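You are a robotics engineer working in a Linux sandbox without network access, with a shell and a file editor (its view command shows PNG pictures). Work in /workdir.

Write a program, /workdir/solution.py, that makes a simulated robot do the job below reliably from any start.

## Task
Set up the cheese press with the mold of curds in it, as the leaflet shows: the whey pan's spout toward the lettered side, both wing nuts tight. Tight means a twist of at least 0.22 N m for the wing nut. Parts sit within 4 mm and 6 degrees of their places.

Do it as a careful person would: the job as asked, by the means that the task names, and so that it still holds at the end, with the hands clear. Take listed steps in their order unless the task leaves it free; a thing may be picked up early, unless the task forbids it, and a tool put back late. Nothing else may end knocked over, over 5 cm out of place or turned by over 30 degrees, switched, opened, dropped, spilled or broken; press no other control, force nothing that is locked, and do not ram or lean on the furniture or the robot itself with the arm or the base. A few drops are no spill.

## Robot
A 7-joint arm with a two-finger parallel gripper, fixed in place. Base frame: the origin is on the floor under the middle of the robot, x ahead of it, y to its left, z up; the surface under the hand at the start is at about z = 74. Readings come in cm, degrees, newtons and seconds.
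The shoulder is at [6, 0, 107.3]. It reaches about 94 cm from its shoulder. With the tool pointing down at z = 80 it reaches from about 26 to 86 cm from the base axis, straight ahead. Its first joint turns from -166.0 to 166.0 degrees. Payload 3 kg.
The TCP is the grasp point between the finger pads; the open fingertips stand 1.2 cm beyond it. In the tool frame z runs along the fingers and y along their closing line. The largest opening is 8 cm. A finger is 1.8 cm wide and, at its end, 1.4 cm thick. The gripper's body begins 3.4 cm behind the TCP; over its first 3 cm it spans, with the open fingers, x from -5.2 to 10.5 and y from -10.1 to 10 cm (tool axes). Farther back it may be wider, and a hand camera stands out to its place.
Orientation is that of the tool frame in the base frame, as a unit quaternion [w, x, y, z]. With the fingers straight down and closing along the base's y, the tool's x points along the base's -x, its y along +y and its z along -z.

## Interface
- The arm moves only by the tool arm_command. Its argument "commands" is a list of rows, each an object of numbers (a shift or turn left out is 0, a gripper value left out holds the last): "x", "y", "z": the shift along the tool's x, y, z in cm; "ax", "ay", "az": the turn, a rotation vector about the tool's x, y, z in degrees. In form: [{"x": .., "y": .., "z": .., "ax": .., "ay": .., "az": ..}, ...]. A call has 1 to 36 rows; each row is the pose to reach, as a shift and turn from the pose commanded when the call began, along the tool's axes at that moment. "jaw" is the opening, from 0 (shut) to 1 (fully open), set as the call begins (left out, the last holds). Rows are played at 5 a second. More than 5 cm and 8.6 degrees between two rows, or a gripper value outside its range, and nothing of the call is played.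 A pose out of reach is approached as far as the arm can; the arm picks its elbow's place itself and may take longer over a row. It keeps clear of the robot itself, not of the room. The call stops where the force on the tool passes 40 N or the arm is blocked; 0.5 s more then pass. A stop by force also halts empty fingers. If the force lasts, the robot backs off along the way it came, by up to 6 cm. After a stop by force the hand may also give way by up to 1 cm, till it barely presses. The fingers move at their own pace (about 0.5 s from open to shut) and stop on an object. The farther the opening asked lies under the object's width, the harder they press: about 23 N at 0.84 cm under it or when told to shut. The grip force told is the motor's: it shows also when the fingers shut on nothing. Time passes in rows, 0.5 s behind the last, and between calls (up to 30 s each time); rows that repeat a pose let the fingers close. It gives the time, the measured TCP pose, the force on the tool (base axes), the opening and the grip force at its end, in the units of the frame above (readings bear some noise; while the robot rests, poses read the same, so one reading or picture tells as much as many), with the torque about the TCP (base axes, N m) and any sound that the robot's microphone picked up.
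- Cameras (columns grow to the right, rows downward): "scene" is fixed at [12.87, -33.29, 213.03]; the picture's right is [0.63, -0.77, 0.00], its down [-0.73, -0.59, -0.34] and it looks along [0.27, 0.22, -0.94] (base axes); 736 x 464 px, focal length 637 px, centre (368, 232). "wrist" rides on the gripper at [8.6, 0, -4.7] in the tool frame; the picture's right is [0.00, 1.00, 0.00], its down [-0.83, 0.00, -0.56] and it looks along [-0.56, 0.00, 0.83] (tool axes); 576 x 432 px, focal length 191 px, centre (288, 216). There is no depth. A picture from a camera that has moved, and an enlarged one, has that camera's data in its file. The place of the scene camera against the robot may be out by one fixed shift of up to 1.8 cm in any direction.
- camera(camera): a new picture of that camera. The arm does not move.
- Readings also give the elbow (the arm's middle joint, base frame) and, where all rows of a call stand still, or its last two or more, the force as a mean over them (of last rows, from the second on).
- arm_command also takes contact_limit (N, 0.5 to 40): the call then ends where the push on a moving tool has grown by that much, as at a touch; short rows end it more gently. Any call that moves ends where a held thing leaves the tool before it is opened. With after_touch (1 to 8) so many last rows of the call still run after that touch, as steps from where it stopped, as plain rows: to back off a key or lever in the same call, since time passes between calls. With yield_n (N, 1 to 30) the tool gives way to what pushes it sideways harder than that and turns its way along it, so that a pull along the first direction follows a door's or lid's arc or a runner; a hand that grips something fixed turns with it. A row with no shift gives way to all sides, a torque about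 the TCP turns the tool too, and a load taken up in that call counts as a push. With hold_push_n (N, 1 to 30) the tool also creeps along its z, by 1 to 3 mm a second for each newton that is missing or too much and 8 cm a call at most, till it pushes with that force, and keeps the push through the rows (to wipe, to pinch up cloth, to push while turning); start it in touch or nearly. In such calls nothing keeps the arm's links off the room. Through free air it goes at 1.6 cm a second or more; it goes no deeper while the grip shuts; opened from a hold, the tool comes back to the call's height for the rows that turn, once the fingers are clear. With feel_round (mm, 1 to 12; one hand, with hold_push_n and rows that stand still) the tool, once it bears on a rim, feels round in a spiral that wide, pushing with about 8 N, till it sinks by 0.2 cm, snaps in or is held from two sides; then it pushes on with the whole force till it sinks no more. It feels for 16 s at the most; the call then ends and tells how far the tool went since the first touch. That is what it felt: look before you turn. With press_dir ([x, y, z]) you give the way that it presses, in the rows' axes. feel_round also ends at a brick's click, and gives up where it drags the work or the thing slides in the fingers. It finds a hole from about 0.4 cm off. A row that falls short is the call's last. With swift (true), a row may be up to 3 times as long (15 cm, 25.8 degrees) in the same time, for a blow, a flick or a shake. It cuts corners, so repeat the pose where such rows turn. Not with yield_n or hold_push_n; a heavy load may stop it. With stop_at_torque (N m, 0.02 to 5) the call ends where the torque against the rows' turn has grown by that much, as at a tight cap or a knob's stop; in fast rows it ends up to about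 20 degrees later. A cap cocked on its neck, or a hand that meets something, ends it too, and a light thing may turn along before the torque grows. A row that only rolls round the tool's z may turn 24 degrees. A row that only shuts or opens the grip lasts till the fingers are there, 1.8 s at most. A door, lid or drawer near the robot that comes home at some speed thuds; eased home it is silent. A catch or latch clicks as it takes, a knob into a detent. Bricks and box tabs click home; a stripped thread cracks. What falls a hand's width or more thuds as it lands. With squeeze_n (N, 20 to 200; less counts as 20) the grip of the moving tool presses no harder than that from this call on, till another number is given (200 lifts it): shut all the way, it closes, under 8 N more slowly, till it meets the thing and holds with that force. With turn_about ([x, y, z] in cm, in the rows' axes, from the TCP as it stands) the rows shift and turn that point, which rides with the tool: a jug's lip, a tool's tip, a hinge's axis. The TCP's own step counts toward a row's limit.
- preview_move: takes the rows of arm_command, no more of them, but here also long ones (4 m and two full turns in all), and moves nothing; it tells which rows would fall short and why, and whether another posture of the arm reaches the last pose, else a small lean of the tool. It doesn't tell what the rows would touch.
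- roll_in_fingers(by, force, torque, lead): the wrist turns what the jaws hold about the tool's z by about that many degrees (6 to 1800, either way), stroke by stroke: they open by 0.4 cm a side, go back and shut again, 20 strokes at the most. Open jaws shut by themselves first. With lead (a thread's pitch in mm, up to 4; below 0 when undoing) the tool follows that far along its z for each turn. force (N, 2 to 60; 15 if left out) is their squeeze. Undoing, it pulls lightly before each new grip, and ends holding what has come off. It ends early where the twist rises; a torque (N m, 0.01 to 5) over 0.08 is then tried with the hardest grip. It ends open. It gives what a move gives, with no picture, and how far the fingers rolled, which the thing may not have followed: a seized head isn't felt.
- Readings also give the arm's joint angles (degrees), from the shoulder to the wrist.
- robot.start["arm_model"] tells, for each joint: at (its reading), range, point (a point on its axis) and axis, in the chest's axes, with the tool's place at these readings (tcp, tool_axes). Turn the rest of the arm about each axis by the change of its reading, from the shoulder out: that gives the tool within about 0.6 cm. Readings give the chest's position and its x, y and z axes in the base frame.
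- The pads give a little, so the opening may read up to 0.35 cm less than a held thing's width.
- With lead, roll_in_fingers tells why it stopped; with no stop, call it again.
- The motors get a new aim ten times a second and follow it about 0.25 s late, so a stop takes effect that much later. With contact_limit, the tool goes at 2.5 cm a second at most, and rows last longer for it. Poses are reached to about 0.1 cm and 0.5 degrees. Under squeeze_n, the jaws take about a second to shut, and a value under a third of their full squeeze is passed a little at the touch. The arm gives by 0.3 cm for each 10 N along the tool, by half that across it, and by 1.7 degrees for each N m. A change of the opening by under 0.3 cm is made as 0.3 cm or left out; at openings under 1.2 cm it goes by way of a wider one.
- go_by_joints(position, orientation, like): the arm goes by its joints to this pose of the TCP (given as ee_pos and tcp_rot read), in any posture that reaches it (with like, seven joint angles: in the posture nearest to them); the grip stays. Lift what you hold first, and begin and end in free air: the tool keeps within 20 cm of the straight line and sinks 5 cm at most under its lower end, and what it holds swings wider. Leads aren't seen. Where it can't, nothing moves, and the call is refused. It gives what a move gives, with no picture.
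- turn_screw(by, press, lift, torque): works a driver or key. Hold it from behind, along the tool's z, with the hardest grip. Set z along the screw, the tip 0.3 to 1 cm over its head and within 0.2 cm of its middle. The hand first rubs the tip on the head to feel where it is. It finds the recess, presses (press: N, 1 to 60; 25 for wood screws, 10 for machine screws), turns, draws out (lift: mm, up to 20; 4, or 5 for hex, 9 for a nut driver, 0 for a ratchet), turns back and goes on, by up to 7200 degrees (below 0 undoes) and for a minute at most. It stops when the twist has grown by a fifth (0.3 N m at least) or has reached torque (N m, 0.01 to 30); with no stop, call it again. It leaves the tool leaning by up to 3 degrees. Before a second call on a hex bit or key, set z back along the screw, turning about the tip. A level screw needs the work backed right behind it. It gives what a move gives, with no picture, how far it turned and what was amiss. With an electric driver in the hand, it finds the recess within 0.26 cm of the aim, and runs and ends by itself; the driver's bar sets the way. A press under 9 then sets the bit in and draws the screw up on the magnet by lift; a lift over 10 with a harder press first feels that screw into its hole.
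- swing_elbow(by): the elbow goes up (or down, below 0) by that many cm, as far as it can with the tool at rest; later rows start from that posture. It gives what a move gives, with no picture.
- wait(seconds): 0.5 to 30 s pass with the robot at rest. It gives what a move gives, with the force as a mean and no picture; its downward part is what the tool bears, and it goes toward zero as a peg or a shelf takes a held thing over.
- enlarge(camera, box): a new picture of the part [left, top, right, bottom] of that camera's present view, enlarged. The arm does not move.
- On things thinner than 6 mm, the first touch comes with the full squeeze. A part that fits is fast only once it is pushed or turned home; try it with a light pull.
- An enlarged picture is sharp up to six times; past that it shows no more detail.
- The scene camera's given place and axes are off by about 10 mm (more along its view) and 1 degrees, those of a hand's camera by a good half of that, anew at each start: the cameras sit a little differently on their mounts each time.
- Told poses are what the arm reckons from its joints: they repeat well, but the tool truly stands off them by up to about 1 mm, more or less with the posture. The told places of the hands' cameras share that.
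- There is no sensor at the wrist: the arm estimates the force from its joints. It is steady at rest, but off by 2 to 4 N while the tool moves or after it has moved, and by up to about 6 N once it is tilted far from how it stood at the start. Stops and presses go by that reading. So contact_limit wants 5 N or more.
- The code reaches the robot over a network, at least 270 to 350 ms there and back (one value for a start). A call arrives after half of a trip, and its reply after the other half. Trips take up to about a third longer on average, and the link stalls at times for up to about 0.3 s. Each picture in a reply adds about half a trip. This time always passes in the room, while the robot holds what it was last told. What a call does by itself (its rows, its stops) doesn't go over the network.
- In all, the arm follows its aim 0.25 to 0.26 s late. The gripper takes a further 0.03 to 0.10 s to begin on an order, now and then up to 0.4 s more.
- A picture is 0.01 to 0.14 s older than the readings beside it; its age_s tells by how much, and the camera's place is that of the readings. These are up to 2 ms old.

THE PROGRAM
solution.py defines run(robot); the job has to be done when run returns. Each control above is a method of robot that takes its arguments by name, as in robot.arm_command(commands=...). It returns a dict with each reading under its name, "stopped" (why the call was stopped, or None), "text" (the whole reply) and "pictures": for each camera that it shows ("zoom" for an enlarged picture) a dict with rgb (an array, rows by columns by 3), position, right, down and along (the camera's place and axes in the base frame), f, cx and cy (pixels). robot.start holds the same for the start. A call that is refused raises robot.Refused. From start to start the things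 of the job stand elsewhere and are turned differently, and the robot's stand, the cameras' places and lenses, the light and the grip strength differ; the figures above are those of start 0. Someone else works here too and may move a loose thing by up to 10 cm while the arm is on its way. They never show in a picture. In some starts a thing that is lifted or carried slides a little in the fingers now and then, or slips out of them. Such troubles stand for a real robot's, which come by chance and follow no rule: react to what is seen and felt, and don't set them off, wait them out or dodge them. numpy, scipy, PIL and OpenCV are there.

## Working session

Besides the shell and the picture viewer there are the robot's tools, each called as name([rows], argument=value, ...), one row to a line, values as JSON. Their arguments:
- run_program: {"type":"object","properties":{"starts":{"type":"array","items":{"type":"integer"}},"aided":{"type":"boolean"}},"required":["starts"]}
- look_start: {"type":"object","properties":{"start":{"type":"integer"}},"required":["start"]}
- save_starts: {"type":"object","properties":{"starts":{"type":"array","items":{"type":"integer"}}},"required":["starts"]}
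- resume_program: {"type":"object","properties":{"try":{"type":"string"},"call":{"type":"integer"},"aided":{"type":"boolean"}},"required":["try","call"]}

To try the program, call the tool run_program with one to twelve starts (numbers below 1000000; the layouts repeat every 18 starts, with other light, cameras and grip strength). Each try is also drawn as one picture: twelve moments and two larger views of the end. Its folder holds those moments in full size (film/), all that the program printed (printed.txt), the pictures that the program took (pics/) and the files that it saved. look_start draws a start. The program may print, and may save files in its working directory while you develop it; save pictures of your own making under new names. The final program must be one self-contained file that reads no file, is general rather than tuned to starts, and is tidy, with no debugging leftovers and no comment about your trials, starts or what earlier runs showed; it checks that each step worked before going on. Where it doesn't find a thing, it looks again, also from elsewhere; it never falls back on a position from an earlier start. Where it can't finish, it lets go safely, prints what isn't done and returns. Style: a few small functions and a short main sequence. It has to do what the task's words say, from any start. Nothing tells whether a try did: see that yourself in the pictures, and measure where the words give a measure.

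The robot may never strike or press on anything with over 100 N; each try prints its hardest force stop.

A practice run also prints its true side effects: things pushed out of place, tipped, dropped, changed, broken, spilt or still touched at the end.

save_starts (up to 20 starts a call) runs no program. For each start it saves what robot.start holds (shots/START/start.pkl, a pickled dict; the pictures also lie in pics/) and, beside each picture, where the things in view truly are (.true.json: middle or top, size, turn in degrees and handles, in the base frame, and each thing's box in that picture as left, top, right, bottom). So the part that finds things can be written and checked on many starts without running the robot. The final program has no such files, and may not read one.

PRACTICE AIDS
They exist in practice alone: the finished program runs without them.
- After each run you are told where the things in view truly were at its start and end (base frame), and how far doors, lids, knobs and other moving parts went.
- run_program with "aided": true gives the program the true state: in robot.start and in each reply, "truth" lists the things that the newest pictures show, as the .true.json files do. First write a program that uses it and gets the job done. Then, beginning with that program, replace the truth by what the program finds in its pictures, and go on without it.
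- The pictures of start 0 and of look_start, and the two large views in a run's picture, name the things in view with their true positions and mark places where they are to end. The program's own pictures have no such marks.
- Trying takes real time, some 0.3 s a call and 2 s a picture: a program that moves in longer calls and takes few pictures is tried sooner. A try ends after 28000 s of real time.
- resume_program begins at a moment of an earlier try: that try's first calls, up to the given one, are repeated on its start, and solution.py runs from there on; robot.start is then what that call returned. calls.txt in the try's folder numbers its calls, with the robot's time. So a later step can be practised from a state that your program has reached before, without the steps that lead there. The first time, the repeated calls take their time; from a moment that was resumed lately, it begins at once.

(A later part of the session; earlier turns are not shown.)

```bash
cd /workdir; ls; ls dev dev/src; wc -l dev/src/*; cat dev/build.py; cat dev/src/10_geometry.py dev/src/20_parts.py
```

```text
dev
pics
runs
shots
solution.py
start0
dev:
a.png
b.png
build.py
collect.py
found_18.pkl
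found_19.pkl
found_20.pkl
found_21.pkl
found_22.pkl
found_23.pkl
found_24.pkl
found_25.pkl
found_26.pkl
grid.py
hook.py
m1.py
m2.py
m3.py
m4.py
m_scene0.png
m_scene1.png
m_scene2.png
m_wrist0.png
m_wrist1.png
m_wrist2.png
main0.py
main1.py
main2.py
main3.py
main4.py
main5.py
main6.py
main7.py
map_18.png
map_19.png
map_20.png
map_21.png
map_22.png
map_23.png
map_24.png
map_25.png
map_26.png
meas.py
mksurvey.py
mont.py
off.py
press.pkl
press2.pkl
src
src_v1
sum3.py
sv_18.pkl
sv_19.pkl
sv_20.pkl
sv_21.pkl
sv_22.pkl
sv_23.pkl
sv_24.pkl
sv_25.pkl
sv_26.pkl
t1.py
t2.py
t3.py
t4.py
t5.py
tq.py

dev/src:
10_geometry.py
20_parts.py
30_vision.py
40_find.py
50_arm.py
60_steps.py
  131 dev/src/10_geometry.py
  156 dev/src/20_parts.py
  161 dev/src/30_vision.py
  139 dev/src/40_find.py
  281 dev/src/50_arm.py
  399 dev/src/60_steps.py
 1267 total
"""build.py [main.py [checkpoint.pkl]] : solution.py from the sources, with the development hook if a main is given."""
import sys, glob, base64
text = ''.join(open(f).read() for f in sorted(glob.glob('/workdir/dev/src/*.py')))
if len(sys.argv) > 1:
    text += open('/workdir/dev/hook.py').read()
    if len(sys.argv) > 2:
        text += '\nBLOB = %r\n' % base64.b64encode(open(sys.argv[2], 'rb').read())
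    text += '\n' + open(sys.argv[1]).read()
else:
    text = ''.join(l for l in text.splitlines(True) if 'NOTE(' not in l)
open('/workdir/solution.py', 'w').write(text)
compile(text, 'solution.py', 'exec')
print(text.count('\n'), 'lines')
import collections
import functools
import itertools
from dataclasses import dataclass, replace

import cv2
import numpy as np
from scipy.optimize import least_squares
from scipy.spatial import ConvexHull, cKDTree
from scipy.spatial.transform import Rotation

# ---------------------------------------------------------------- poses (4 x 4, cm, degrees)


def pose(x=0.0, y=0.0, z=0.0, rx=0.0, ry=0.0, rz=0.0):
    """A shift and a rotation vector as a pose."""
    t = np.eye(4)
    t[:3, :3] = Rotation.from_rotvec([rx, ry, rz], degrees=True).as_matrix()
    t[:3, 3] = x, y, z
    return t


def unpose(t):
    return np.r_[t[:3, 3], Rotation.from_matrix(t[:3, :3]).as_rotvec(degrees=True)]


def inv(t):
    return np.linalg.inv(t)


def apply(t, points):
    return np.asarray(points, float) @ t[:3, :3].T + t[:3, 3]


def unit(v):
    return v / (np.linalg.norm(v, axis=-1, keepdims=True) + 1e-12)


def heading(v):
    return np.degrees(np.arctan2(v[1], v[0]))


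def wrap(angle, period=360):
    return (angle + period / 2) % period - period / 2


def near(a, b, shift, turn):
    step = unpose(inv(a) @ b)
    return np.linalg.norm(step[:3]) < shift and np.linalg.norm(step[3:]) < turn


def raised(at, by):
    return pose(z=by) @ at


# ---------------------------------------------------------------- shapes


def hull(points):
    """Vertices and outward triangles of a convex solid."""
    points = np.array(points, float)
    solid = ConvexHull(points)
    faces = solid.simplices.copy()
    a, b, c = points[faces].transpose(1, 0, 2)
    flipped = np.sum(np.cross(b - a, c - a) * solid.equations[:, :3], axis=1) < 0
    faces[flipped] = faces[flipped, ::-1]
    return points, faces


def block(xs, ys, zs, chamfer=0.0):
    corners = np.array(list(itertools.product(xs, ys, zs)), float)
    inward = chamfer * np.sign(corners.mean(axis=0) - corners)
    return hull(np.vstack([corners + inward * keep for keep in 1 - np.eye(3)]) if chamfer else corners)


def lathe(profile, sides=40, x=0.0):
    """A (radius, z) profile, outside going up, turned round the z axis; four sides make it square."""
    turn = (np.arange(sides) + 0.5) * 2 * np.pi / sides
    grow = 2 ** 0.5 if sides == 4 else 1
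    points = [(x + grow * r * np.cos(a), grow * r * np.sin(a), z) for r, z in profile for a in turn]
    faces = []
    for ring, k in itertools.product(range(0, len(points) - sides, sides), range(sides)):
        a, b = ring + k, ring + (k + 1) % sides
        faces += [(a, b, b + sides), (a, b + sides, a + sides)]
    return np.array(points), np.array(faces)


class Shape:
    """A triangle mesh that knows which of its edges can show in a picture."""

    def __init__(self, *pieces):
        starts = np.cumsum([0] + [len(points) for points, _ in pieces])
        self.points = np.vstack([points for points, _ in pieces])
        faces = np.vstack([faces + start for (_, faces), start in zip(pieces, starts)])
        a, b, c = self.points[faces].transpose(1, 0, 2)
        normals = np.cross(b - a, c - a)
        real = np.linalg.norm(normals, axis=1) > 1e-9
        self.faces, normals = faces[real], unit(normals[real])
        sides = {}
        for face, normal in zip(self.faces, normals):
            for edge in itertools.combinations(sorted(face), 2):
                sides.setdefault(edge, []).append(normal)
        sides = {edge: n for edge, n in sides.items() if len(n) == 2 and n[0] @ n[1] < 0.9999}
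        self.edges, self.normals = np.array(list(sides)), np.array(list(sides.values()))
        self.sharp = np.sum(self.normals[:, 0] * self.normals[:, 1], axis=1) < 0.5
        self.low, self.high = self.points.min(axis=0), self.points.max(axis=0)

    def cloud(self):
        """Points on the surface, about 0.6 cm apart."""
        corners = self.points[self.faces]
        areas = np.linalg.norm(np.cross(corners[:, 1] - corners[:, 0], corners[:, 2] - corners[:, 0]), axis=1)
        random = np.random.default_rng(0)
        picks = random.choice(len(areas), int(8 * areas.sum()), p=areas / areas.sum())
        points = np.einsum('nk,nkj->nj', random.dirichlet([1, 1, 1], len(picks)), corners[picks])
        return points[np.unique(np.round(points / 0.6), axis=0, return_index=True)[1]]

    def outline(self, eye):
        """The end points' indices of the contours and creases that face an eye."""
        facing = np.einsum('eij,ej->ei', self.normals, eye - self.points[self.edges[:, 0]]) > 0
        return self.edges[(facing[:, 0] != facing[:, 1]) | (self.sharp & facing.all(axis=1))]

    def hides(self, eye, points):
        """Which of the points the shape hides from an eye."""
        a, b, c = (self.points[self.faces] - eye).transpose(1, 0, 2)
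        volume = np.sum(a * np.cross(b, c), axis=1)
        a, b, c, volume = (v[volume < 0] for v in (a, b, c, volume))
        rays = points - eye
        rays = rays - 0.08 * unit(rays)
        u, v, w = (rays @ np.cross(p, q).T for p, q in ((a, b), (b, c), (c, a)))
        return ((u <= 0) & (v <= 0) & (w <= 0) & (u + v + w < volume)).any(axis=1)


# ---------------------------------------------------------------- the things of the job
# Each frame has its origin under the thing's middle. In the press's frame the rods stand on the
# x axis, and the lettered side, the one with the two short cleats, faces -y, as the pan's spout does.

TABLE, SHOULDER = 74.0, np.array([6.0, 0.0])
BOARD, ROD_X, ROD_TOP = 3.38, 9.5, 23.13
PITCH = 0.125


def press_shape():
    cleat = BOARD, BOARD + 0.83
    pieces = [block((-12.96, 12.96), (-7.98, 8.47), (0, BOARD), 0.21), block((-4.48, 4.48), (6.52, 7.47), cleat, 0.16)]
    for s in (-1, 1):
        pieces += [block((s * 6.33, s * 7.27), (-4.47, 4.47), cleat, 0.16),
                   block((s * 3.03, s * 5.47), (-7.28, -6.33), cleat, 0.16),
                   lathe([(0.755, BOARD), (0.755, 4.0), (0, 4.0)], 6, s * ROD_X),
                   lathe([(0.405, 4.0), (0.405, ROD_TOP - 0.23), (0.303, ROD_TOP), (0, ROD_TOP)], 24, s * ROD_X)]
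    return Shape(*pieces)


def pan_shape():
    spout = -9.35, -6.05
    return Shape(lathe([(6.06, 0), (6.06, 1.97), (5.82, 1.97), (5.82, 0.4), (0, 0.4)], 4),
                 block((-1.35, 1.35), spout, (0.2, 0.4)), *[block((s * 1.17, s * 1.36), spout, (0.2, 1.2)) for s in (-1, 1)])


def bar_shape(width, height):
    holes = [lathe([(0.6, height), (0.52, height), (0.52, 0)], 24, s * ROD_X) for s in (-1, 1)]
    return Shape(block((-11.79, 11.79), (-width / 2, width / 2), (0, height)), *holes)


def nut_shape():
    wing = [(0.7, 1.25), (1.41, 2.42), (2.18, 2.42), (2.37, 1.62), (1.94, 0.82), (0.9, 0.45)]
    wings = [hull([(s * x, y, z) for x, z in wing for y in (-0.17, 0.17)]) for s in (-1, 1)]
    return Shape(lathe([(0.43, 0), (1.07, 0), (0.8, 1.25), (0.43, 1.25), (0.43, 0)], 32), *wings)


def tool_pose(x, y, z, yaw=0.0, tilt=0.0):
    """Fingers down, the camera's side toward yaw; a positive tilt raises the camera's side."""
    return pose(x, y, z, rz=yaw) @ pose(rx=180) @ pose(ry=tilt)


@dataclass(eq=False)
class Grip:
    at: np.ndarray              # the tool in the part's frame
    width: float
    opening: float
    cost: float = 0.0
    use: str = 'seat'           # or 'park' in a better place, 'rake' nearer, 'stand' up again
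    upright: np.ndarray = None  # for 'stand': the frame that is to come down flat on the table


def grips(width, opening, places, tilts=(0,), yaws=(0,), use='seat', upright=None):
    cost = {'seat': 0, 'stand': 0, 'park': 1, 'rake': 3}[use]
    return [Grip(tool_pose(*place, yaw, tilt), width, opening, cost + 0.1 * n + abs(tilt - tilts[0]) / 40, use, upright)
            for (n, place), tilt, yaw in itertools.product(enumerate(places), tilts, yaws)]


def bar_grips(width, height):
    """The tilt shows the camera one hole and keeps the camera over that hole's rod."""
    return (grips(width, width + 2.0, [(x, 0, height) for x in (0.5, 1.5, 2.5)], (18, 26))
            + grips(width, width + 2.4, [(x, 0, height + 0.1) for x in (0, 2.5, -2.5, 4.5, -4.5)], (0, 20, -20, 35), use='park')
            + grips(0, 7.0, [(0, width / 2 + 1.8, 1.85)], (30, 40), (90,), 'rake')
            + grips(0, 7.0, [(0, width / 2 + 1.3, 2.4)], (48,), (90,), 'rake'))


@dataclass(eq=False)
class Kind:
    name: str
    shape: Shape
    period: int         # the least turn after which it looks the same; 0 if it is round
    tint: tuple         # brightness, redness and blueness against the table's, as logarithms
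    level: float        # the height at which its footprint is looked for
    entry: float = 0.0  # how far over its seat its foot first meets something
    grips: list = ()
    clear: float = 1.0  # the share of its shape's edges that show well

    def turns(self, step=0):
        """The turns that leave it as it is, or with a step those that do not."""
        return np.arange(0, self.period or 1, step) if step else np.arange(0, 360, self.period or 15)


def toppled(kind, period, rim, half, fall, lean, grip, more=()):
    """A kind once it has tipped over the rim of its foot toward +x by fall degrees.

    The grip (width, opening, place, tilt) lets the hand stand it up, till it leans so little that it rights itself.
    """
    def frame(angle):
        return pose(-half, ry=angle) @ pose(-rim, rz=90)

    width, opening, place, tilt = grip
    shape = Shape((apply(frame(fall), kind.shape.points), kind.shape.faces))
    stand = grips(width, opening, [place], (tilt,), use='stand', upright=frame(fall - lean))
    return replace(kind, shape=shape, period=period, level=0.8 * rim, grips=stand + list(more))


TAN = 0.1, 0.085, -0.16
PRESS = Kind('press', press_shape(), 360, TAN, 3.0)
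LEAFLET = Kind('leaflet', Shape(hull([(x, y + d, z) for x in (-21, 21) for y, z in ((-7.4, 0.15), (7.4, 26.3)) for d in (0, 0.05)])),
               360, (0.2, -0.05, 0.11), 0.0)
PAN = Kind('whey pan', pan_shape(), 360, (0.05, -0.09, 0.18), 1.0, 0.9,
           grips(0.24, 2.0, [(0, 6, 2.25), (2, 6, 2.25), (-2, 6, 2.25), (3.2, -6, 2.25), (-3.2, -6, 2.25)], (0, 12, -12), (0, 180))
           + grips(0.24, 2.0, [(6, 0, 2), (-6, 0, 2)], (0, 20), (90, 270), use='park'))
MOLD = Kind('mold', Shape(lathe([(0, 0), (5.26, 0), (5.26, 8.17), (4.91, 8.17), (4.91, 5.4), (0, 5.4)], 64)),
            0, (0.1, -0.04, 0.07), 4.0, 1.9, grips(0.35, 2.6, [(0, 5.08, 7.6)], (0, 15, 30), (0, 180)))
FOLLOWER = Kind('follower disc',
                Shape(lathe([(0, 0), (4.55, 0), (4.8, 0.25), (4.8, 1.48), (1.1, 1.48), (1.1, 3.08), (0.9, 3.28), (0, 3.28)], 64)),
                0, TAN, 1.2, 2.8, grips(2.2, 4.6, [(0, 0, 3.05)], (0, 12, -12, 24, 36)))
PUSHER = Kind('pusher block', Shape(lathe([(0, 0), (2.7, 0), (2.7, 4.28), (2.59, 4.39), (0, 4.39)], 48)),
              0, (-0.65, 0.24, -0.08), 2.2, 1.9, grips(5.4, 7.8, [(0, 0, 3.8)], (0, 12, -12, 24, -24, 36, 48)))
PRESSURE_BAR = Kind('pressure bar', bar_shape(4.18, 1.78), 180, TAN, 1.2, 8.2, bar_grips(4.2, 1.7))
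SPRING = Kind('spring', Shape(lathe([(0.7, 0), (0.9, 0), (1.02, 0.13), (1.02, 3.27), (0.92, 3.4), (0.8, 3.4), (0.7, 3.27), (0.7, 0)], 24)),
              0, (-0.2, -0.05, 0.12), 1.9, 6.4, grips(2.0, 4.0, [(0, 0, 3.5)], (0, 12, -12, 24, -24, 36)), 0.75)
TOP_BAR = Kind('top bar', bar_shape(3.0, 1.59), 180, (-0.6, 0.55, 0.0), 1.0, 3.0, bar_grips(3.0, 1.65))
NUT = Kind('wing nut', nut_shape(), 180, (-0.75, 0.15, -0.42), 1.2, 1.4,
           grips(4.8, 6.8, [(0, 0, 2.0)], yaws=(90,))
           + grips(4.8, 6.8, [(0, 0, 2.0)], (15, -15, 30), (90,), use='park')
           + grips(0.34, 2.4, [(1.7, 0, 2.3)], (0, 15, -15, 30), (0, 180), use='park'))
TOPPLED = {
    SPRING: toppled(SPRING, 180, 1.02, 1.7, 90, 4, (2.0, 4.0, (1.2, 0, 1.65), -30),
                    grips(2.0, 4.0, [(0, 0, 1.6)], (0, 20, 35), use='park') + grips(3.4, 5.4, [(0, 0, 1.6)], (0, 20, 35), (90,), 'park')),
    NUT: toppled(NUT, 360, 1.07, 1.47, 110.4, 32, (4.8, 6.8, (0.39, 0, 1.56), -28),
                 grips(4.8, 6.8, [(0.4, 0, 1.32)], (0, 15), (0, 180), 'park')),
    PUSHER: toppled(PUSHER, 360, 2.7, 2.2, 90, 0, (5.4, 7.8, (1.2, 0, 3.3), -35),
                    grips(5.4, 7.8, [(0, 0, 3.3)], (0, 25), (0, 180), 'park'))}
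LARGEST_FIRST = [PAN, MOLD, PRESSURE_BAR, TOP_BAR, FOLLOWER, PUSHER, NUT, NUT, SPRING, SPRING]
ROD_END = Shape(lathe([(0.405, -1.2), (0.405, -0.23), (0.303, 0), (0, 0)], 24))

# The leaflet's steps: each part, and its place along the rods' line and over the table.
STEPS = [(PAN, 0, BOARD), (MOLD, 0, 3.8), (FOLLOWER, 0, 9.15), (PUSHER, 0, 10.63), (PRESSURE_BAR, 0, 15.0),
         (SPRING, -ROD_X, 16.8), (SPRING, ROD_X, 16.8), (TOP_BAR, 0, 20.2), (NUT, -ROD_X, 21.8), (NUT, ROD_X, 21.8)]


@dataclass(eq=False)
class Thing:
    kind: Kind
    at: np.ndarray
    seated: bool = False

    @property
    def points(self):
        return apply(self.at, self.kind.shape.points)


@functools.cache
def hand_shape(opening):
    """The hand as its camera sees it, a little oversize."""
    pieces = [block((-2.1, 2.1), (-10, 10), (-11, -3.4))]
    for s in (-1, 1):
        def corners(profile):
            return [(x, s * (opening / 2 + y), z) for x in (-1.05, 1.05) for y, z in profile]
        pieces += [hull(corners([(-0.05, 1.25), (1.5, 1.25), (1.5, -0.6), (-0.05, -0.6)])),
                   hull(corners([(0.7, -0.4), (1.7, -0.4), (2.9, -2.2), (2.9, -3.5), (1.2, -3.5), (1.2, -2.0)]))]
    return Shape(*pieces)
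```

```bash
cd /workdir; cat dev/src/30_vision.py dev/src/40_find.py
```

```text
# ---------------------------------------------------------------- fitting shapes to pictures

CAMERA = pose(8.58, 0, -4.7, ry=-34.2) @ pose(rz=90)
LEVEL = np.array([1.0, 1.0, 0, 0, 0, 1.0])


class View:
    """A picture of the hand's camera; `at` is the camera's pose once its mount's error is taken out."""

    def __init__(self, picture, mount, opening):
        self.rgb, self.f = picture['rgb'], picture['f']
        self.centre = np.array([picture['cx'], picture['cy']]) - 0.5
        self.size = np.array(self.rgb.shape[1::-1])
        self.told = pose(*picture['position'])
        axes = np.array([picture['right'], picture['down'], picture['along']]).T
        self.told[:3, :3] = Rotation.from_matrix(axes).as_matrix()
        self.at, self.tool = self.told @ mount, self.told @ inv(CAMERA)
        self.hand = hand_shape(round(opening, 1))
        self.image = cv2.GaussianBlur(np.sqrt(self.rgb.astype(np.float32) + 10), (0, 0), 0.8)

    def project(self, points):
        return self.f * points[..., :2] / np.maximum(points[..., 2:], 0.1) + self.centre

    def pixels(self, points):
        return self.project(apply(inv(self.at), points))

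    def shows(self, pixels, border=3):
        return ((pixels > border) & (pixels < self.size - 1 - border)).all(axis=-1)

    def scale(self, point):
        """Pixels per cm at a point."""
        return self.f / max(apply(inv(self.at), point)[2], 3)

    def edges(self, shape, at, others=(), count=400):
        """Points along the shape's visible edges, and the edges' directions, in the shape's frame."""
        eye, to_camera = self.at[:3, 3], inv(self.at) @ at
        ends = shape.points[shape.outline(apply(inv(at), eye))]
        lengths = np.linalg.norm(ends[:, 1] - ends[:, 0], axis=1)
        marks = (np.arange(3 * count) + 0.5) * lengths.sum() / (3 * count)
        k = np.searchsorted(np.cumsum(lengths), marks)
        along = unit(ends[k, 1] - ends[k, 0])
        points = ends[k, 1] - along * (np.cumsum(lengths)[k] - marks)[:, None]
        seen = self.shows(self.project(apply(to_camera, points)))
        points, along = points[seen], along[seen]
        pixels = self.project(apply(to_camera, points))
        apart = np.unique(np.round(pixels / 2), axis=0, return_index=True)[1]
        apart = np.sort(apart)[::max(1, round(len(apart) / count))]
        points, along = points[apart], along[apart]
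        for cover, cover_at in [(shape, at), (self.hand, self.tool), *others]:
            seen = ~cover.hides(apply(inv(cover_at), eye), apply(inv(cover_at) @ at, points))
            points, along = points[seen], along[seen]
        return points, along

    def lines(self, points, along, at):
        """The pixels of edge points and the edges' normals there."""
        pixels = self.pixels(apply(at, points))
        return pixels, unit(self.pixels(apply(at, points + 0.02 * along)) - pixels)[:, ::-1] * [1, -1]

    def nearest_edges(self, pixels, normals, reach):
        """How far along each normal the picture has an edge, and how strong that is (0 to 1)."""
        steps = np.arange(-reach - 1.5, reach + 1.6, 0.5)
        line = pixels[:, None] + steps[:, None] * normals[:, None]
        aside = (normals[:, ::-1] * [1.5, -1.5])[:, None]
        profile = sum(sample(self.image, line + k * aside, cv2.INTER_CUBIC) for k in (-1, 0, 1)) / 3
        slope = np.linalg.norm(profile[:, 2:] - profile[:, :-2], axis=2)
        left, middle, right, steps = slope[:, :-2], slope[:, 1:-1], slope[:, 2:], steps[2:-2]
        peaks = np.where((middle >= left) & (middle >= right), middle, 0)
        best = np.arange(len(pixels)), (peaks * np.exp(-(steps / reach) ** 2)).argmax(axis=1)
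        bend = np.minimum(left[best] - 2 * middle[best] + right[best], -1e-6)
        offsets = steps[best[1]] + np.clip(0.25 * (left[best] - right[best]) / bend, -0.25, 0.25)
        return offsets, np.clip((peaks[best] - 0.15) / 0.45, 0, 1)

    def edge_field(self):
        """The edges' directions as doubled angles, so that both signs of contrast count alike."""
        gx, gy = (cv2.Sobel(self.image, cv2.CV_32F, *order, scale=1 / 8) for order in ((1, 0), (0, 1)))
        field = np.dstack([(gx * gx - gy * gy).sum(axis=2), (2 * gx * gy).sum(axis=2)])
        return field / ((gx * gx + gy * gy).sum(axis=2, keepdims=True) + 0.1)


def sample(image, pixels, method=cv2.INTER_LINEAR):
    return cv2.remap(image, pixels.astype(np.float32), None, method, borderMode=cv2.BORDER_REPLICATE)


def search(shape, at, views, ranges, step, others=(), pivot=None):
    """The best pose on a grid of shifts (cm) and turns (degrees) in the pivot's frame."""
    pivot = at if pivot is None else pivot
    arm = np.linalg.norm(apply(inv(pivot) @ at, shape.cloud)[:, :2], axis=1).max()
    steps = [step] * 3 + [np.degrees(step / arm)] * 3
    axes = [np.linspace(-r, r, 2 * int(np.ceil(r / s)) + 1) for r, s in zip(ranges, steps)]
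    grid = np.array(list(itertools.product(*axes)))
    turns, scores = Rotation.from_rotvec(grid[:, 3:], degrees=True).as_matrix(), np.zeros(len(grid))
    for view in views:
        points, along = view.edges(shape, at, others, 160)
        if len(points) < 10:
            continue
        blur = max(0.8, 0.55 * step * view.scale(at[:3, 3]))
        field = cv2.GaussianBlur(view.edge_field, (0, 0), blur) * max(blur, 1.5)
        ends = apply(inv(pivot) @ at, [points, points + 0.05 * along])
        for chunk in np.array_split(np.arange(len(grid)), len(grid) // 1000 + 1):
            moved = ends[:, None] @ turns[chunk].transpose(0, 2, 1) + grid[chunk, None, :3]
            first, second = view.project(apply(inv(view.at) @ pivot, moved))
            tx, ty = np.moveaxis(unit(second - first), -1, 0)
            found = sample(field, first) * view.shows(first)[..., None]
            scores[chunk] += np.mean(found[..., 0] * (ty * ty - tx * tx) - found[..., 1] * 2 * tx * ty, axis=1)
    return pivot @ pose(*grid[scores.argmax()]) @ inv(pivot) @ at


def fit(shape, at, views, spread=LEVEL, reach=0.3, others=(), pivot=None, mount=None):
    """Pulls the shape's edges onto the pictures' edges. Gives its pose and the share of edges found.

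    spread tells how far the pose may be off, in the pivot's frame. With mount, the camera's mount
    error is fitted along with it, and that matrix and the views are updated.
    """
    pivot = at if pivot is None else pivot
    spread = np.r_[spread, np.repeat([1.5, 1.0], 3) * (mount is not None)]
    free, x, start = spread > 0, np.zeros(12), np.eye(4) if mount is None else mount.copy()

    def arrange(values):
        x[free] = values
        if mount is not None:
            mount[:] = start @ pose(*x[6:])
            for view in views:
                view.at = view.told @ mount
        return pivot @ pose(*x[:6]) @ inv(pivot) @ at

    def misfit(values):
        now, errors = arrange(values), [values / spread[free]]
        for view, points, pixels, normals, weight, span in matches:
            error = 3 * np.sum((view.pixels(apply(now, points)) - pixels) * normals, axis=1) / span
            errors.append(np.sign(error) * np.sqrt(weight * np.log1p(error ** 2)))
        return np.concatenate(errors)

    for share in (1, 0.7, 0.45, 0.3, 0.2, 0.1):
        now, matches, found = arrange(x[free]), [], []
        for view in views:
            points, along = view.edges(shape, now, others)
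            if len(points) < 10:
                continue
            scale = view.scale(apply(now, points.mean(axis=0)))
            span = max(2.0, max(share * reach, 0.07) * scale)
            pixels, normals = view.lines(points, along, now)
            offsets, strength = view.nearest_edges(pixels, normals, span)
            matches.append((view, points, pixels + offsets[:, None] * normals, normals, strength * 60 / len(points), span))
            found.append(strength * (np.abs(offsets) < max(1.0, 0.045 * scale)))
        if not matches:
            return at, 0.0
        now = arrange(least_squares(misfit, x[free], method='lm', x_scale=spread[free], max_nfev=5 * (free.sum() + 1)).x)
    return now, float(np.concatenate(found).mean())


def locate(kind, at, views, shift, turn=0.0, others=()):
    """The pose of a level thing that lies within shift (cm) and turn (degrees) of a guess."""
    turn, step = turn * bool(kind.period), max(shift / 7, 0.1)
    at = search(kind.shape, at, views, [shift, shift, 0, 0, 0, turn], step, others)
    if step > 0.15:
        at = search(kind.shape, at, views, [2 * step, 2 * step, 0, 0, 0, min(turn, 20 * step)], max(step / 3, 0.1), others)
    at, quality = fit(kind.shape, at, views, [1, 1, 0, 0, 0, 5 * bool(kind.period)], 0.15, others)
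    return at, quality / kind.clear


# ---------------------------------------------------------------- finding things on the table

CELL = 0.4
CHART = np.dstack(np.meshgrid(np.arange(-30, 115, CELL), np.arange(-80, 110, CELL)))
AWAY = np.linalg.norm(CHART - SHOULDER, axis=2)


def paint(mask, pixels, faces):
    for corners in (16 * pixels[faces].clip(-5000, 5000)).astype(np.int32):
        cv2.fillConvexPoly(mask, corners, 1, shift=4)
    return mask


def widened(mask, cells):
    return cv2.distanceTransform(np.uint8(mask == 0), cv2.DIST_L2, 5) <= cells


def chart_pixels(view, level):
    return view.pixels(np.dstack([CHART, np.full(AWAY.shape, TABLE + level)]))


def tints(view):
    """The picture's colours against the table's, which is the commonest one near the hand."""
    logs = np.log(cv2.GaussianBlur(view.rgb, (0, 0), 1) + np.float32(8)) @ np.float32([[1 / 3, 1, 0], [1 / 3, -1, -1], [1 / 3, 0, 1]])
    pixels = chart_pixels(view, 0)
    nearby = view.shows(pixels) & (AWAY > 35) & (AWAY < 80) & (np.linalg.norm(CHART - view.tool[:2, 3], axis=2) < 50)
    found = sample(logs, pixels)[nearby][::20]
    tree = cKDTree(found[:, 1:])
    commonest = found[tree.query_ball_point(found[:, 1:], 0.02, return_length=True).argmax(), 1:]
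    return logs - np.median(found[tree.query_ball_point(commonest, 0.03)], axis=0)


def likeness(colours, tint):
    """How much (0 to 1) the colours are like a tint, or like its blend with the table's."""
    size = np.hypot(*tint[1:])
    share = colours[..., 1:] @ tint[1:] / size ** 2
    aside = np.linalg.norm(colours[..., 1:] - share[..., None] * tint[1:], axis=-1)
    return (np.clip(np.minimum(2 * share - 0.5, 4.5 - 2 * share), 0, 1)
            * np.exp(-(aside / (0.02 + 0.3 * size)) ** 2 - ((colours[..., 0] - tint[0]) / 0.7) ** 4))


def bareness(colours):
    return np.clip(2 - np.linalg.norm(colours[..., 1:], axis=-1) / 0.03, 0, 1) * (np.abs(colours[..., 0] + 0.1) < 0.55)


def main_patch(mask):
    """The convex hull of a mask's largest patch, less its thin runners."""
    outlines = cv2.findContours(np.uint8(mask), cv2.RETR_EXTERNAL, cv2.CHAIN_APPROX_SIMPLE)[0]
    patch = cv2.fillPoly(np.zeros(mask.shape, np.uint8), sorted(outlines, key=cv2.contourArea)[-1:], 1)
    core = cv2.findNonZero(np.uint8(~widened(patch == 0, 6 / CELL)))
    return mask if core is None else widened(cv2.fillConvexPoly(0 * patch, cv2.convexHull(core), 1), 6.8 / CELL)


class Survey:
    """What wide pictures show of the table, apart from the hand and the things that are known."""

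    def __init__(self, views, known):
        self.views, self.known, self.tints = views, [], [tints(view) for view in views]
        self.covers = [paint(np.zeros(view.rgb.shape[:2], np.uint8), view.pixels(apply(view.tool, view.hand.points)), view.hand.faces)
                       for view in views]
        self.top = main_patch(cv2.blur(self.chart(bareness, 0), (9, 9)) > 0.7)
        for thing in known:
            self.explain(thing)

    def explain(self, thing):
        self.known.append((thing.kind.shape, thing.at))
        for view, cover in zip(self.views, self.covers):
            own = paint(0 * cover, view.pixels(apply(thing.at, thing.kind.shape.points)), thing.kind.shape.faces)
            cover |= cv2.dilate(own, np.ones((7, 7)))

    def mean(self, measure, pixels, unseen=0.0, axis=()):
        """A measure of the colours at each picture's pixels, as a mean over the pictures that show them."""
        total, count = 0.01 * unseen, 0.01
        for view, tint, cover, where in zip(self.views, self.tints, self.covers, pixels):
            shown = view.shows(where) * (sample(cover, where) == 0)
            total, count = total + np.sum(measure(sample(tint, where)) * shown, axis), count + np.sum(shown, axis)
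        return np.float32(total / count)

    def chart(self, measure, level, unseen=0.0):
        return self.mean(measure, [chart_pixels(view, level) for view in self.views], unseen)

    def guesses(self, kind):
        """Poses at which a footprint is filled with the kind's colour and has bare table round it."""
        alike = self.chart(lambda colours: likeness(colours, kind.tint), kind.level)
        bare, inland = self.chart(bareness, kind.level, 0.8), ~widened(~self.top, 2 / CELL) & (AWAY < 102)
        half, gap = int((np.abs(kind.shape.points[:, :2]).max() * 1.2 + kind.level + 3) / CELL), 0.5 + 0.7 * kind.level
        found, best = [], []
        for turn in kind.turns(5 if half > 30 else 20):
            corners = apply(pose(rz=turn), kind.shape.points)[:, :2] / CELL + half
            inside = paint(np.zeros((2 * half + 1,) * 2, np.uint8), corners, kind.shape.faces)
            ring = widened(inside, (gap + 1.5) / CELL) & ~widened(inside, gap / CELL)
            score = cv2.filter2D(alike, -1, inside / inside.sum()) * cv2.filter2D(bare, -1, ring / ring.sum()) * inland
            peaks = (score == cv2.dilate(score, np.ones((9, 9)))) & (score > 0.12)
            found += [(value, pose(*place, TABLE, rz=turn)) for value, place in zip(score[peaks], CHART[peaks])]
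        found.sort(key=lambda guess: -guess[0])
        for value, at in found[:200]:
            if value > 0.4 * found[0][0] and not any(near(at, other, 3.5, 45 if half > 30 and kind.period == 360 else 999) for _, other in best):
                best.append((value, at))
        return best[:8]

    def colour_share(self, kind, at):
        cloud = kind.shape.cloud[::len(kind.shape.cloud) // 300 + 1]
        pixels = [view.pixels(apply(at, cloud)) - 1e4 * kind.shape.hides(apply(inv(at), view.at[:3, 3]), cloud)[:, None]
                  for view in self.views]
        return self.mean(lambda colours: likeness(colours, kind.tint), [p[None] for p in pixels], axis=None)

    def judge(self, kind, at, least):
        """The thing that fits best near a guess, and how sure that is (0 to 1)."""
        shift, turn = 6.0 if kind is LEAFLET else 1.0 + 0.4 * kind.level, 7 if kind.shape.high[0] > 5 else 30
        at, quality = locate(kind, at, self.views, shift, turn, self.known)
        return quality * self.colour_share(kind, at) * (quality > least), Thing(kind, at)

    def find(self, kind, least=0.45, toppled=False):
        """The surest thing of a kind that is not yet known, or None."""
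        best, thing = 0.12, None
        for value, at in self.guesses(kind):
            starts = [(kind, at)]
            if toppled and kind in TOPPLED:
                starts += [(TOPPLED[kind], at @ pose(rz=turn)) for turn in TOPPLED[kind].turns(45)]
            if value ** 0.5 > best:
                score, found = max((self.judge(*start, least) for start in starts), key=lambda pair: pair[0])
                if score * value ** 0.5 > best:
                    best, thing = score * value ** 0.5, found
        if thing:
            self.explain(thing)
        return thing

    def scenery(self):
        """Points on walls along the table's far edges, and on whatever else of some size stands on it."""
        rim = cv2.findContours(np.uint8(self.top), cv2.RETR_EXTERNAL, cv2.CHAIN_APPROX_NONE)[0][0][::4, 0]
        rim = CHART[rim[:, 1], rim[:, 0]]
        along = np.roll(rim, 2, axis=0) - np.roll(rim, -2, axis=0)
        walls = rim[rim[:, 0] * along[:, 1] > rim[:, 1] * along[:, 0]]
        foreign = np.uint8((self.chart(bareness, 0, 1) < 0.3) & self.top & (AWAY > 55))
        clutter = CHART[::4, ::4][widened(cv2.erode(foreign, np.ones((9, 9))), 6 / CELL)[::4, ::4]]
        return np.vstack([np.c_[places, np.full(len(places), TABLE + z)] for places, top in ((walls, 70), (clutter, 12))
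                          for z in np.arange(0, top, 1.6)])
```

```bash
cd /workdir; cat dev/src/50_arm.py
```

```text
# ---------------------------------------------------------------- the arm


class Trouble(Exception):
    """A step did not work out."""


class Arm:
    """Moves the tool in the base frame and takes pictures; `at` is where the tool is believed to be."""

    def __init__(self, robot):
        self.robot, self.mount, self.bias = robot, np.eye(4), np.zeros(3)
        self.lens = robot.start['pictures']['wrist']
        self.take(robot.start)

    def take(self, reading, aim=None):
        """Readings are noisy, so the aim counts as reached unless they clearly differ from it."""
        self.reading = reading
        w, x, y, z = reading['tcp_rot']
        self.at = pose(*(reading['ee_pos'] + self.bias))
        self.at[:3, :3] = Rotation.from_quat([x, y, z, w]).as_matrix()
        if aim is not None and not reading['stopped'] and near(self.at, aim, 0.25, 1.2):
            self.at = aim
        return reading['stopped']

    @property
    def width(self):
        return self.reading['grip_width']

    @property
    def joints(self):
        return np.array(self.reading['joint angles'])

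    @property
    def twist(self):
        return polar(self.at, self.joints[6])[3]

    def view(self, picture):
        view = View(picture, self.mount, self.width)
        self.bias += 0.3 * (view.tool[:3, 3] - self.reading['ee_pos'] - self.bias)
        self.at = view.tool
        return view

    def look(self, points=None, margin=1.0):
        """A picture, enlarged so that it holds the points and a margin (cm) round them."""
        if points is not None:
            size = np.array(self.lens['rgb'].shape[1::-1])
            points = apply(inv(self.at @ CAMERA @ self.mount), points)
            depth = np.maximum(points[:, 2:], 1.0)
            pixels = self.lens['f'] * points[:, :2] / depth + size / 2
            slack = self.lens['f'] * margin / depth
            low, high = np.clip((pixels - slack).min(axis=0), 0, size), np.clip((pixels + slack).max(axis=0), 0, size)
            half = size / 2 * max(1 / 6, ((high - low) / size).max())
            middle = np.clip((low + high) / 2, half, size - half)
            if half[0] < 0.47 * size[0]:
                box = np.r_[middle - half, middle + half].round().tolist()
                return self.view(self.robot.enlarge(camera='wrist', box=box)['pictures']['zoom'])
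        return self.view(self.robot.camera(camera='wrist')['pictures']['wrist'])

    def panorama(self):
        """A picture with three times the detail, put together from enlarged parts of evened brightness."""
        whole = self.robot.camera(camera='wrist')['pictures']['wrist']
        rgb = cv2.resize(whole['rgb'], None, fx=3, fy=3, interpolation=cv2.INTER_CUBIC)
        height, width = whole['rgb'].shape[:2]
        for left, top in itertools.product((0, width, 2 * width), (0, height)):
            box = [left / 3, top / 3, (left + width) / 3, (top + height) / 3]
            part = self.robot.enlarge(camera='wrist', box=box)['pictures']['zoom']['rgb']
            tile = rgb[top:top + height, left:left + width]
            wanted, given = (cv2.blur(image + np.float32(5), (81, 81)) for image in (tile, part))
            tile[:] = np.clip(part * wanted / given, 0, 255)
        return self.view({**whole, 'rgb': rgb, **{key: 3 * whole[key] for key in ('f', 'cx', 'cy')}})

    def play(self, steps, **options):
        rows = [dict(zip(('x', 'y', 'z', 'ax', 'ay', 'az'), map(float, step))) for step in steps]
        return self.take(self.robot.arm_command(commands=rows, **options), self.at @ pose(*steps[-1]))

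    def move(self, goal, speed=14.0, **options):
        """A straight move that starts and ends softly (speed in cm/s). Gives why it stopped, if it did."""
        step = unpose(inv(self.at) @ goal)
        rows = min(int(max(np.linalg.norm(step[:3]) * 5 / speed, np.linalg.norm(step[3:]) / 5)) + 1, 36)
        share = np.arange(1, rows + 1) / rows if 'contact_limit' in options else eased(rows)
        return self.play(np.outer(share, step), **options)

    def go(self, goal, speed=14.0):
        """A move through free air."""
        self.move(goal, speed)
        self.expect(goal)

    def sink(self, goal):
        """A slow move down among the things, which ends at any touch."""
        self.move(goal, 2.5, contact_limit=12)
        self.expect(goal)

    def glide(self, goal, roll):
        """A move round the robot's axis that brings the last joint to about roll."""
        begin, end = polar(self.at, self.joints[6]), polar(goal, roll)
        length = np.abs(end - begin) * [np.radians(max(begin[1], end[1])), 1, 1, 0, 0, 0]
        turn = abs(end[0] - begin[0] + end[3] - begin[3]) + np.linalg.norm((end - begin)[4:])
        rows = int(max(np.linalg.norm(length) / 2.8, turn / 5)) + 2
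        path = [unpolar(begin + (end - begin) * share) for share in eased(rows)]
        for first in range(0, rows, 36):
            if self.play([unpose(inv(self.at) @ at) for at in path[first:first + 36]]):
                break
        self.expect(goal)

    def roll_to(self, twist):
        turn = self.twist - twist
        goal, rows = self.at @ pose(rz=turn), int(abs(turn) / 20) + 1
        self.play([(0, 0, 0, 0, 0, turn * row / rows) for row in range(1, rows + 1)])
        self.expect(goal)

    def expect(self, goal):
        if self.reading['stopped'] or not near(self.at, goal, 1.0, 4.0):
            raise Trouble(f'the arm did not arrive ({self.reading["stopped"] or "out of reach"})')

    def swing(self, goal, joints):
        """A move by the joints, into a given posture."""
        x, y, z, w = Rotation.from_matrix(goal[:3, :3]).as_quat().tolist()
        try:
            reading = self.robot.go_by_joints(position=(goal[:3, 3] - self.bias).tolist(), orientation=[w, x, y, z],
                                              like=joints.tolist())
        except self.robot.Refused as refusal:
            raise Trouble(f'the arm cannot go there ({refusal})') from None
        self.take(reading, goal)
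        self.expect(goal)

    def fingers(self, opening, **options):
        for _ in range(3):
            self.play(np.zeros((2, 6)), jaw=float(np.clip(opening / 8, 0, 1)), **options)
            if abs(self.width - opening) < 0.4 or self.reading['finger_force'] > 8:
                break


def eased(rows):
    share = np.arange(1, rows + 1) / rows
    return 3 * share ** 2 - 2 * share ** 3


def bearing(at):
    """A pose's azimuth and distance from the first joint's axis."""
    out = at[:2, 3] - SHOULDER
    return heading(out), np.linalg.norm(out)


def polar(at, roll):
    """A tool pose as azimuth, radius, height, twist (the one nearest to the last joint's roll) and lean."""
    azimuth, radius = bearing(at)
    lean = Rotation.align_vectors(-at[:3, 2], [0, 0, 1])[0]
    twist = wrap(heading(lean.inv().apply(at[:3, 0])) - azimuth - 180 + roll) - roll
    return np.r_[azimuth, radius, at[2, 3], twist, apply(pose(rz=-azimuth), lean.as_rotvec(degrees=True))[:2]]


def unpolar(values):
    azimuth, radius, z, twist, rx, ry = values
    return pose(*SHOULDER, rz=azimuth) @ pose(radius, 0, z, rx, ry) @ tool_pose(0, 0, 0, 180 + twist)


def balls(xs, ys, zs, radius, margin):
    """Rows of (x, y, z, radius, wanted margin) that line a box."""
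    axes = [np.linspace(min(v) + radius, max(v) - radius, int(np.ceil((np.ptp(v) - 2 * radius) / (1.4 * radius))) + 1)
            for v in (xs, ys, zs)]
    return [(*p, radius, margin) for p in itertools.product(*axes) if any(v in (a[0], a[-1]) for v, a in zip(p, axes))]


@functools.cache
def hand_balls(opening):
    rows = (balls((-2.1, 2.1), (-10.1, 10.1), (-10.5, -3.4), 1.2, 1.0) + balls((-5.2, -2.4), (-1.6, 1.6), (-8.6, -4.7), 0.8, 1.0)
            + balls((-3, 3), (-9.5, 9.5), (-14.5, -10.5), 1.8, 1.2)
            + [(3 * np.cos(a), 3 * np.sin(a), z, 1.5, 1.2) for a in np.arange(12) * np.pi / 6 for z in (-11.8, -14)]
            + [(9.0, y, -6.7, 1.65, 1.0) for y in (-0.4, 0.4)] + [(x, 0, 0.4 * x - 10.7, 0.9, 1.0) for x in (3, 4.2, 5.4, 6.6)])
    for s in (-1, 1):
        inner = opening / 2
        rows += balls((-0.9, 0.9), (s * inner, s * (inner + 1.4)), (-0.5, 1.2), 0.45, 0.2)
        rows += [(x, s * (inner + y), z, 0.7, 0.4) for x in (-0.3, 0.3) for y, z in ((1.5, -1.2), (2.1, -2.1), (2.1, -3))]
    return np.array(rows)


class Chain:
    """The arm's kinematics, worked out for many postures at once."""

    def __init__(self, start):
        model = start['arm_model']
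        self.zero, self.limits = np.array(model['at']), np.array(model['range'])
        self.points, self.axes = np.array(model['point']) + start['chest position'], unit(np.array(model['axis']))
        self.tool = pose(*np.add(model['tcp'], start['chest position']))
        self.tool[:3, :3] = Rotation.from_matrix(np.array(model['tool_axes']).T).as_matrix()
        wrist, ahead, left = self.points[5], self.axes[4], self.axes[5]
        forearm = [(0, 0, 5), (0, 4.5, 5), (0, 8.5, 5), (5, 9, 4), (10, 9, 4), (14, 8, 4.2), (18, 5, 5.5), (23, 1, 6), (30, 0, 6)]
        head = [apply(self.tool, (0, 0, z)) for z in (-17, -21, -25)]
        self.balls = ([(4, wrist - back * ahead + side * left, r) for back, side, r in forearm]
                      + [(5, p, 4.8) for p in head + [(head[1] + wrist) / 2]])

    def links(self, joints):
        """For each posture and joint, how the link behind that joint has moved from the model's posture."""
        moves = np.tile(np.eye(4), (len(joints), 7, 1, 1))
        turns = Rotation.from_rotvec(((joints - self.zero)[..., None] * self.axes).reshape(-1, 3), degrees=True)
        moves[..., :3, :3] = turns.as_matrix().reshape(-1, 7, 3, 3)
        moves[..., :3, 3] = self.points - np.einsum('nkij,kj->nki', moves[..., :3, :3], self.points)
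        for k in range(1, 7):
            moves[:, k] = moves[:, k - 1] @ moves[:, k]
        return moves

    def follow(self, goals, joints, rounds=6, weights=np.ones(7)):
        """Joint angles for tool poses, reached from the given ones by least motion, and their margins to the limits."""
        for _ in range(rounds):
            moves = self.links(joints)
            axes = np.einsum('nkij,kj->nki', moves[..., :3, :3], self.axes)
            points = np.einsum('nkij,kj->nki', moves[..., :3, :3], self.points) + moves[..., :3, 3]
            tools = moves[:, 6] @ self.tool
            turn = Rotation.from_matrix(goals[:, :3, :3] @ tools[:, :3, :3].transpose(0, 2, 1)).as_rotvec()
            error = np.c_[goals[:, :3, 3] - tools[:, :3, 3], 30 * turn]
            slopes = np.dstack([np.cross(axes, tools[:, None, :3, 3] - points), 30 * axes]) * weights[:, None]
            step = np.degrees(slopes @ np.linalg.solve(slopes.transpose(0, 2, 1) @ slopes + 0.5 * np.eye(6), error[..., None]))[..., 0]
            joints = joints + step / np.maximum(1, np.abs(step).max(axis=1, keepdims=True) / 20)
            joints[:, 3] = np.maximum(joints[:, 3], 34)
        margins = np.minimum(joints - self.limits[:, 0], self.limits[:, 1] - joints) / [1, 1, 1, 0.4, 1, 1, 1]
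        return joints, np.where(np.linalg.norm(error, axis=1) < 0.3, margins.min(axis=1), -1)

    def solve(self, goals, swivels):
        """The same for given angles of the third joint, which swings the elbow aside."""
        azimuth = heading((goals[:, :2, 3] - SHOULDER).T)
        joints = np.tile([0.0, 10, 0, 110, 0, 60, 0], (len(goals), 1))
        joints[:, 0], joints[:, 2], joints[:, 6] = azimuth - swivels, swivels, azimuth - heading(goals[:, :2, 0].T) + 180
        joints = self.follow(goals, joints, 12, np.arange(7) != 2)[0]
        joints[:, 6] = wrap(joints[:, 6] - self.limits[6].mean()) + self.limits[6].mean()
        return self.follow(goals, joints, 3, np.arange(7) != 2)

    def room(self, joints, obstacles):
        """The forearm's and wrist's distance from the obstacles, in wanted margins."""
        moves = self.links(joints)
        gaps = [obstacles.query(moves[:, k, :3, :3] @ p + moves[:, k, :3, 3], distance_upper_bound=12)[0] - r
                for k, p, r in self.balls]
        return np.min(gaps, axis=0) / 2.0


def hand_room(tools, opening, obstacles):
    """The hand's distance from the obstacles and the table, in wanted margins, at these poses and over them."""
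    rows = hand_balls(opening)
    centres = rows[:, :3] @ tools[:, :3, :3].transpose(0, 2, 1) + tools[:, None, :3, 3]
    gaps = np.min([obstacles.query(centres + [0, 0, up], distance_upper_bound=4)[0] for up in (0, 3, 7)], axis=0)
    return ((np.minimum(gaps, centres[..., 2] - TABLE) - rows[:, 3]) / rows[:, 4]).min(axis=1)


@dataclass
class Stance:
    at: np.ndarray
    swivel: float = 0.0
    cost: float = 0.0


PARKING = 6.0  # what it costs, against an awkward stance, to set a part down and take it anew


@dataclass
class Plan:
    cost: float
    thing: Thing
    grip: Grip = None
    pick: Stance = None
    put: Stance = None


def best_stance(chain, tools, opening, obstacles):
    """Of several tool poses the one that the arm comes down to with most room; its cost is infinite if none will do."""
    tools = np.array(tools)
    hand = hand_room(tools, opening, obstacles)
    picks, swivels = np.array(list(itertools.product(np.argsort(-hand, kind='stable'), (0, -25, 25, -45, 45)))).T
    usable = hand[picks] >= min(0.3, hand.max())
    tools, hand, swivels = tools[picks[usable]], hand[picks[usable]], swivels[usable]
    joints, margin, room, goals = None, np.inf, np.inf, tools.copy()
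    for share in 1, 0.65, 0.4, 0.2, 0:
        goals[:, 2, 3] = tools[:, 2, 3] + share * np.maximum(TABLE + 27 - tools[:, 2, 3], 0)
        joints, spare = chain.solve(goals, swivels) if joints is None else chain.follow(goals, joints)
        margin, room = np.minimum(margin, spare), np.minimum(room, chain.room(joints, obstacles))
    costs = (3 * np.maximum(1.6 - hand, 0) ** 2 + 3 * np.maximum(1.6 - room, 0) ** 2 + np.maximum(1 - margin / 25, 0) ** 2
             + np.abs(swivels) / 80 + np.abs(joints[:, 6] + 20) / 400 + np.maximum(1 - (joints[:, 3] - 34) / 20, 0) ** 2)
    costs[(np.minimum(hand, room) < 0.3) | (margin < 5)] = np.inf
    k = costs.argmin()
    return Stance(tools[k], swivels[k], costs[k])
```

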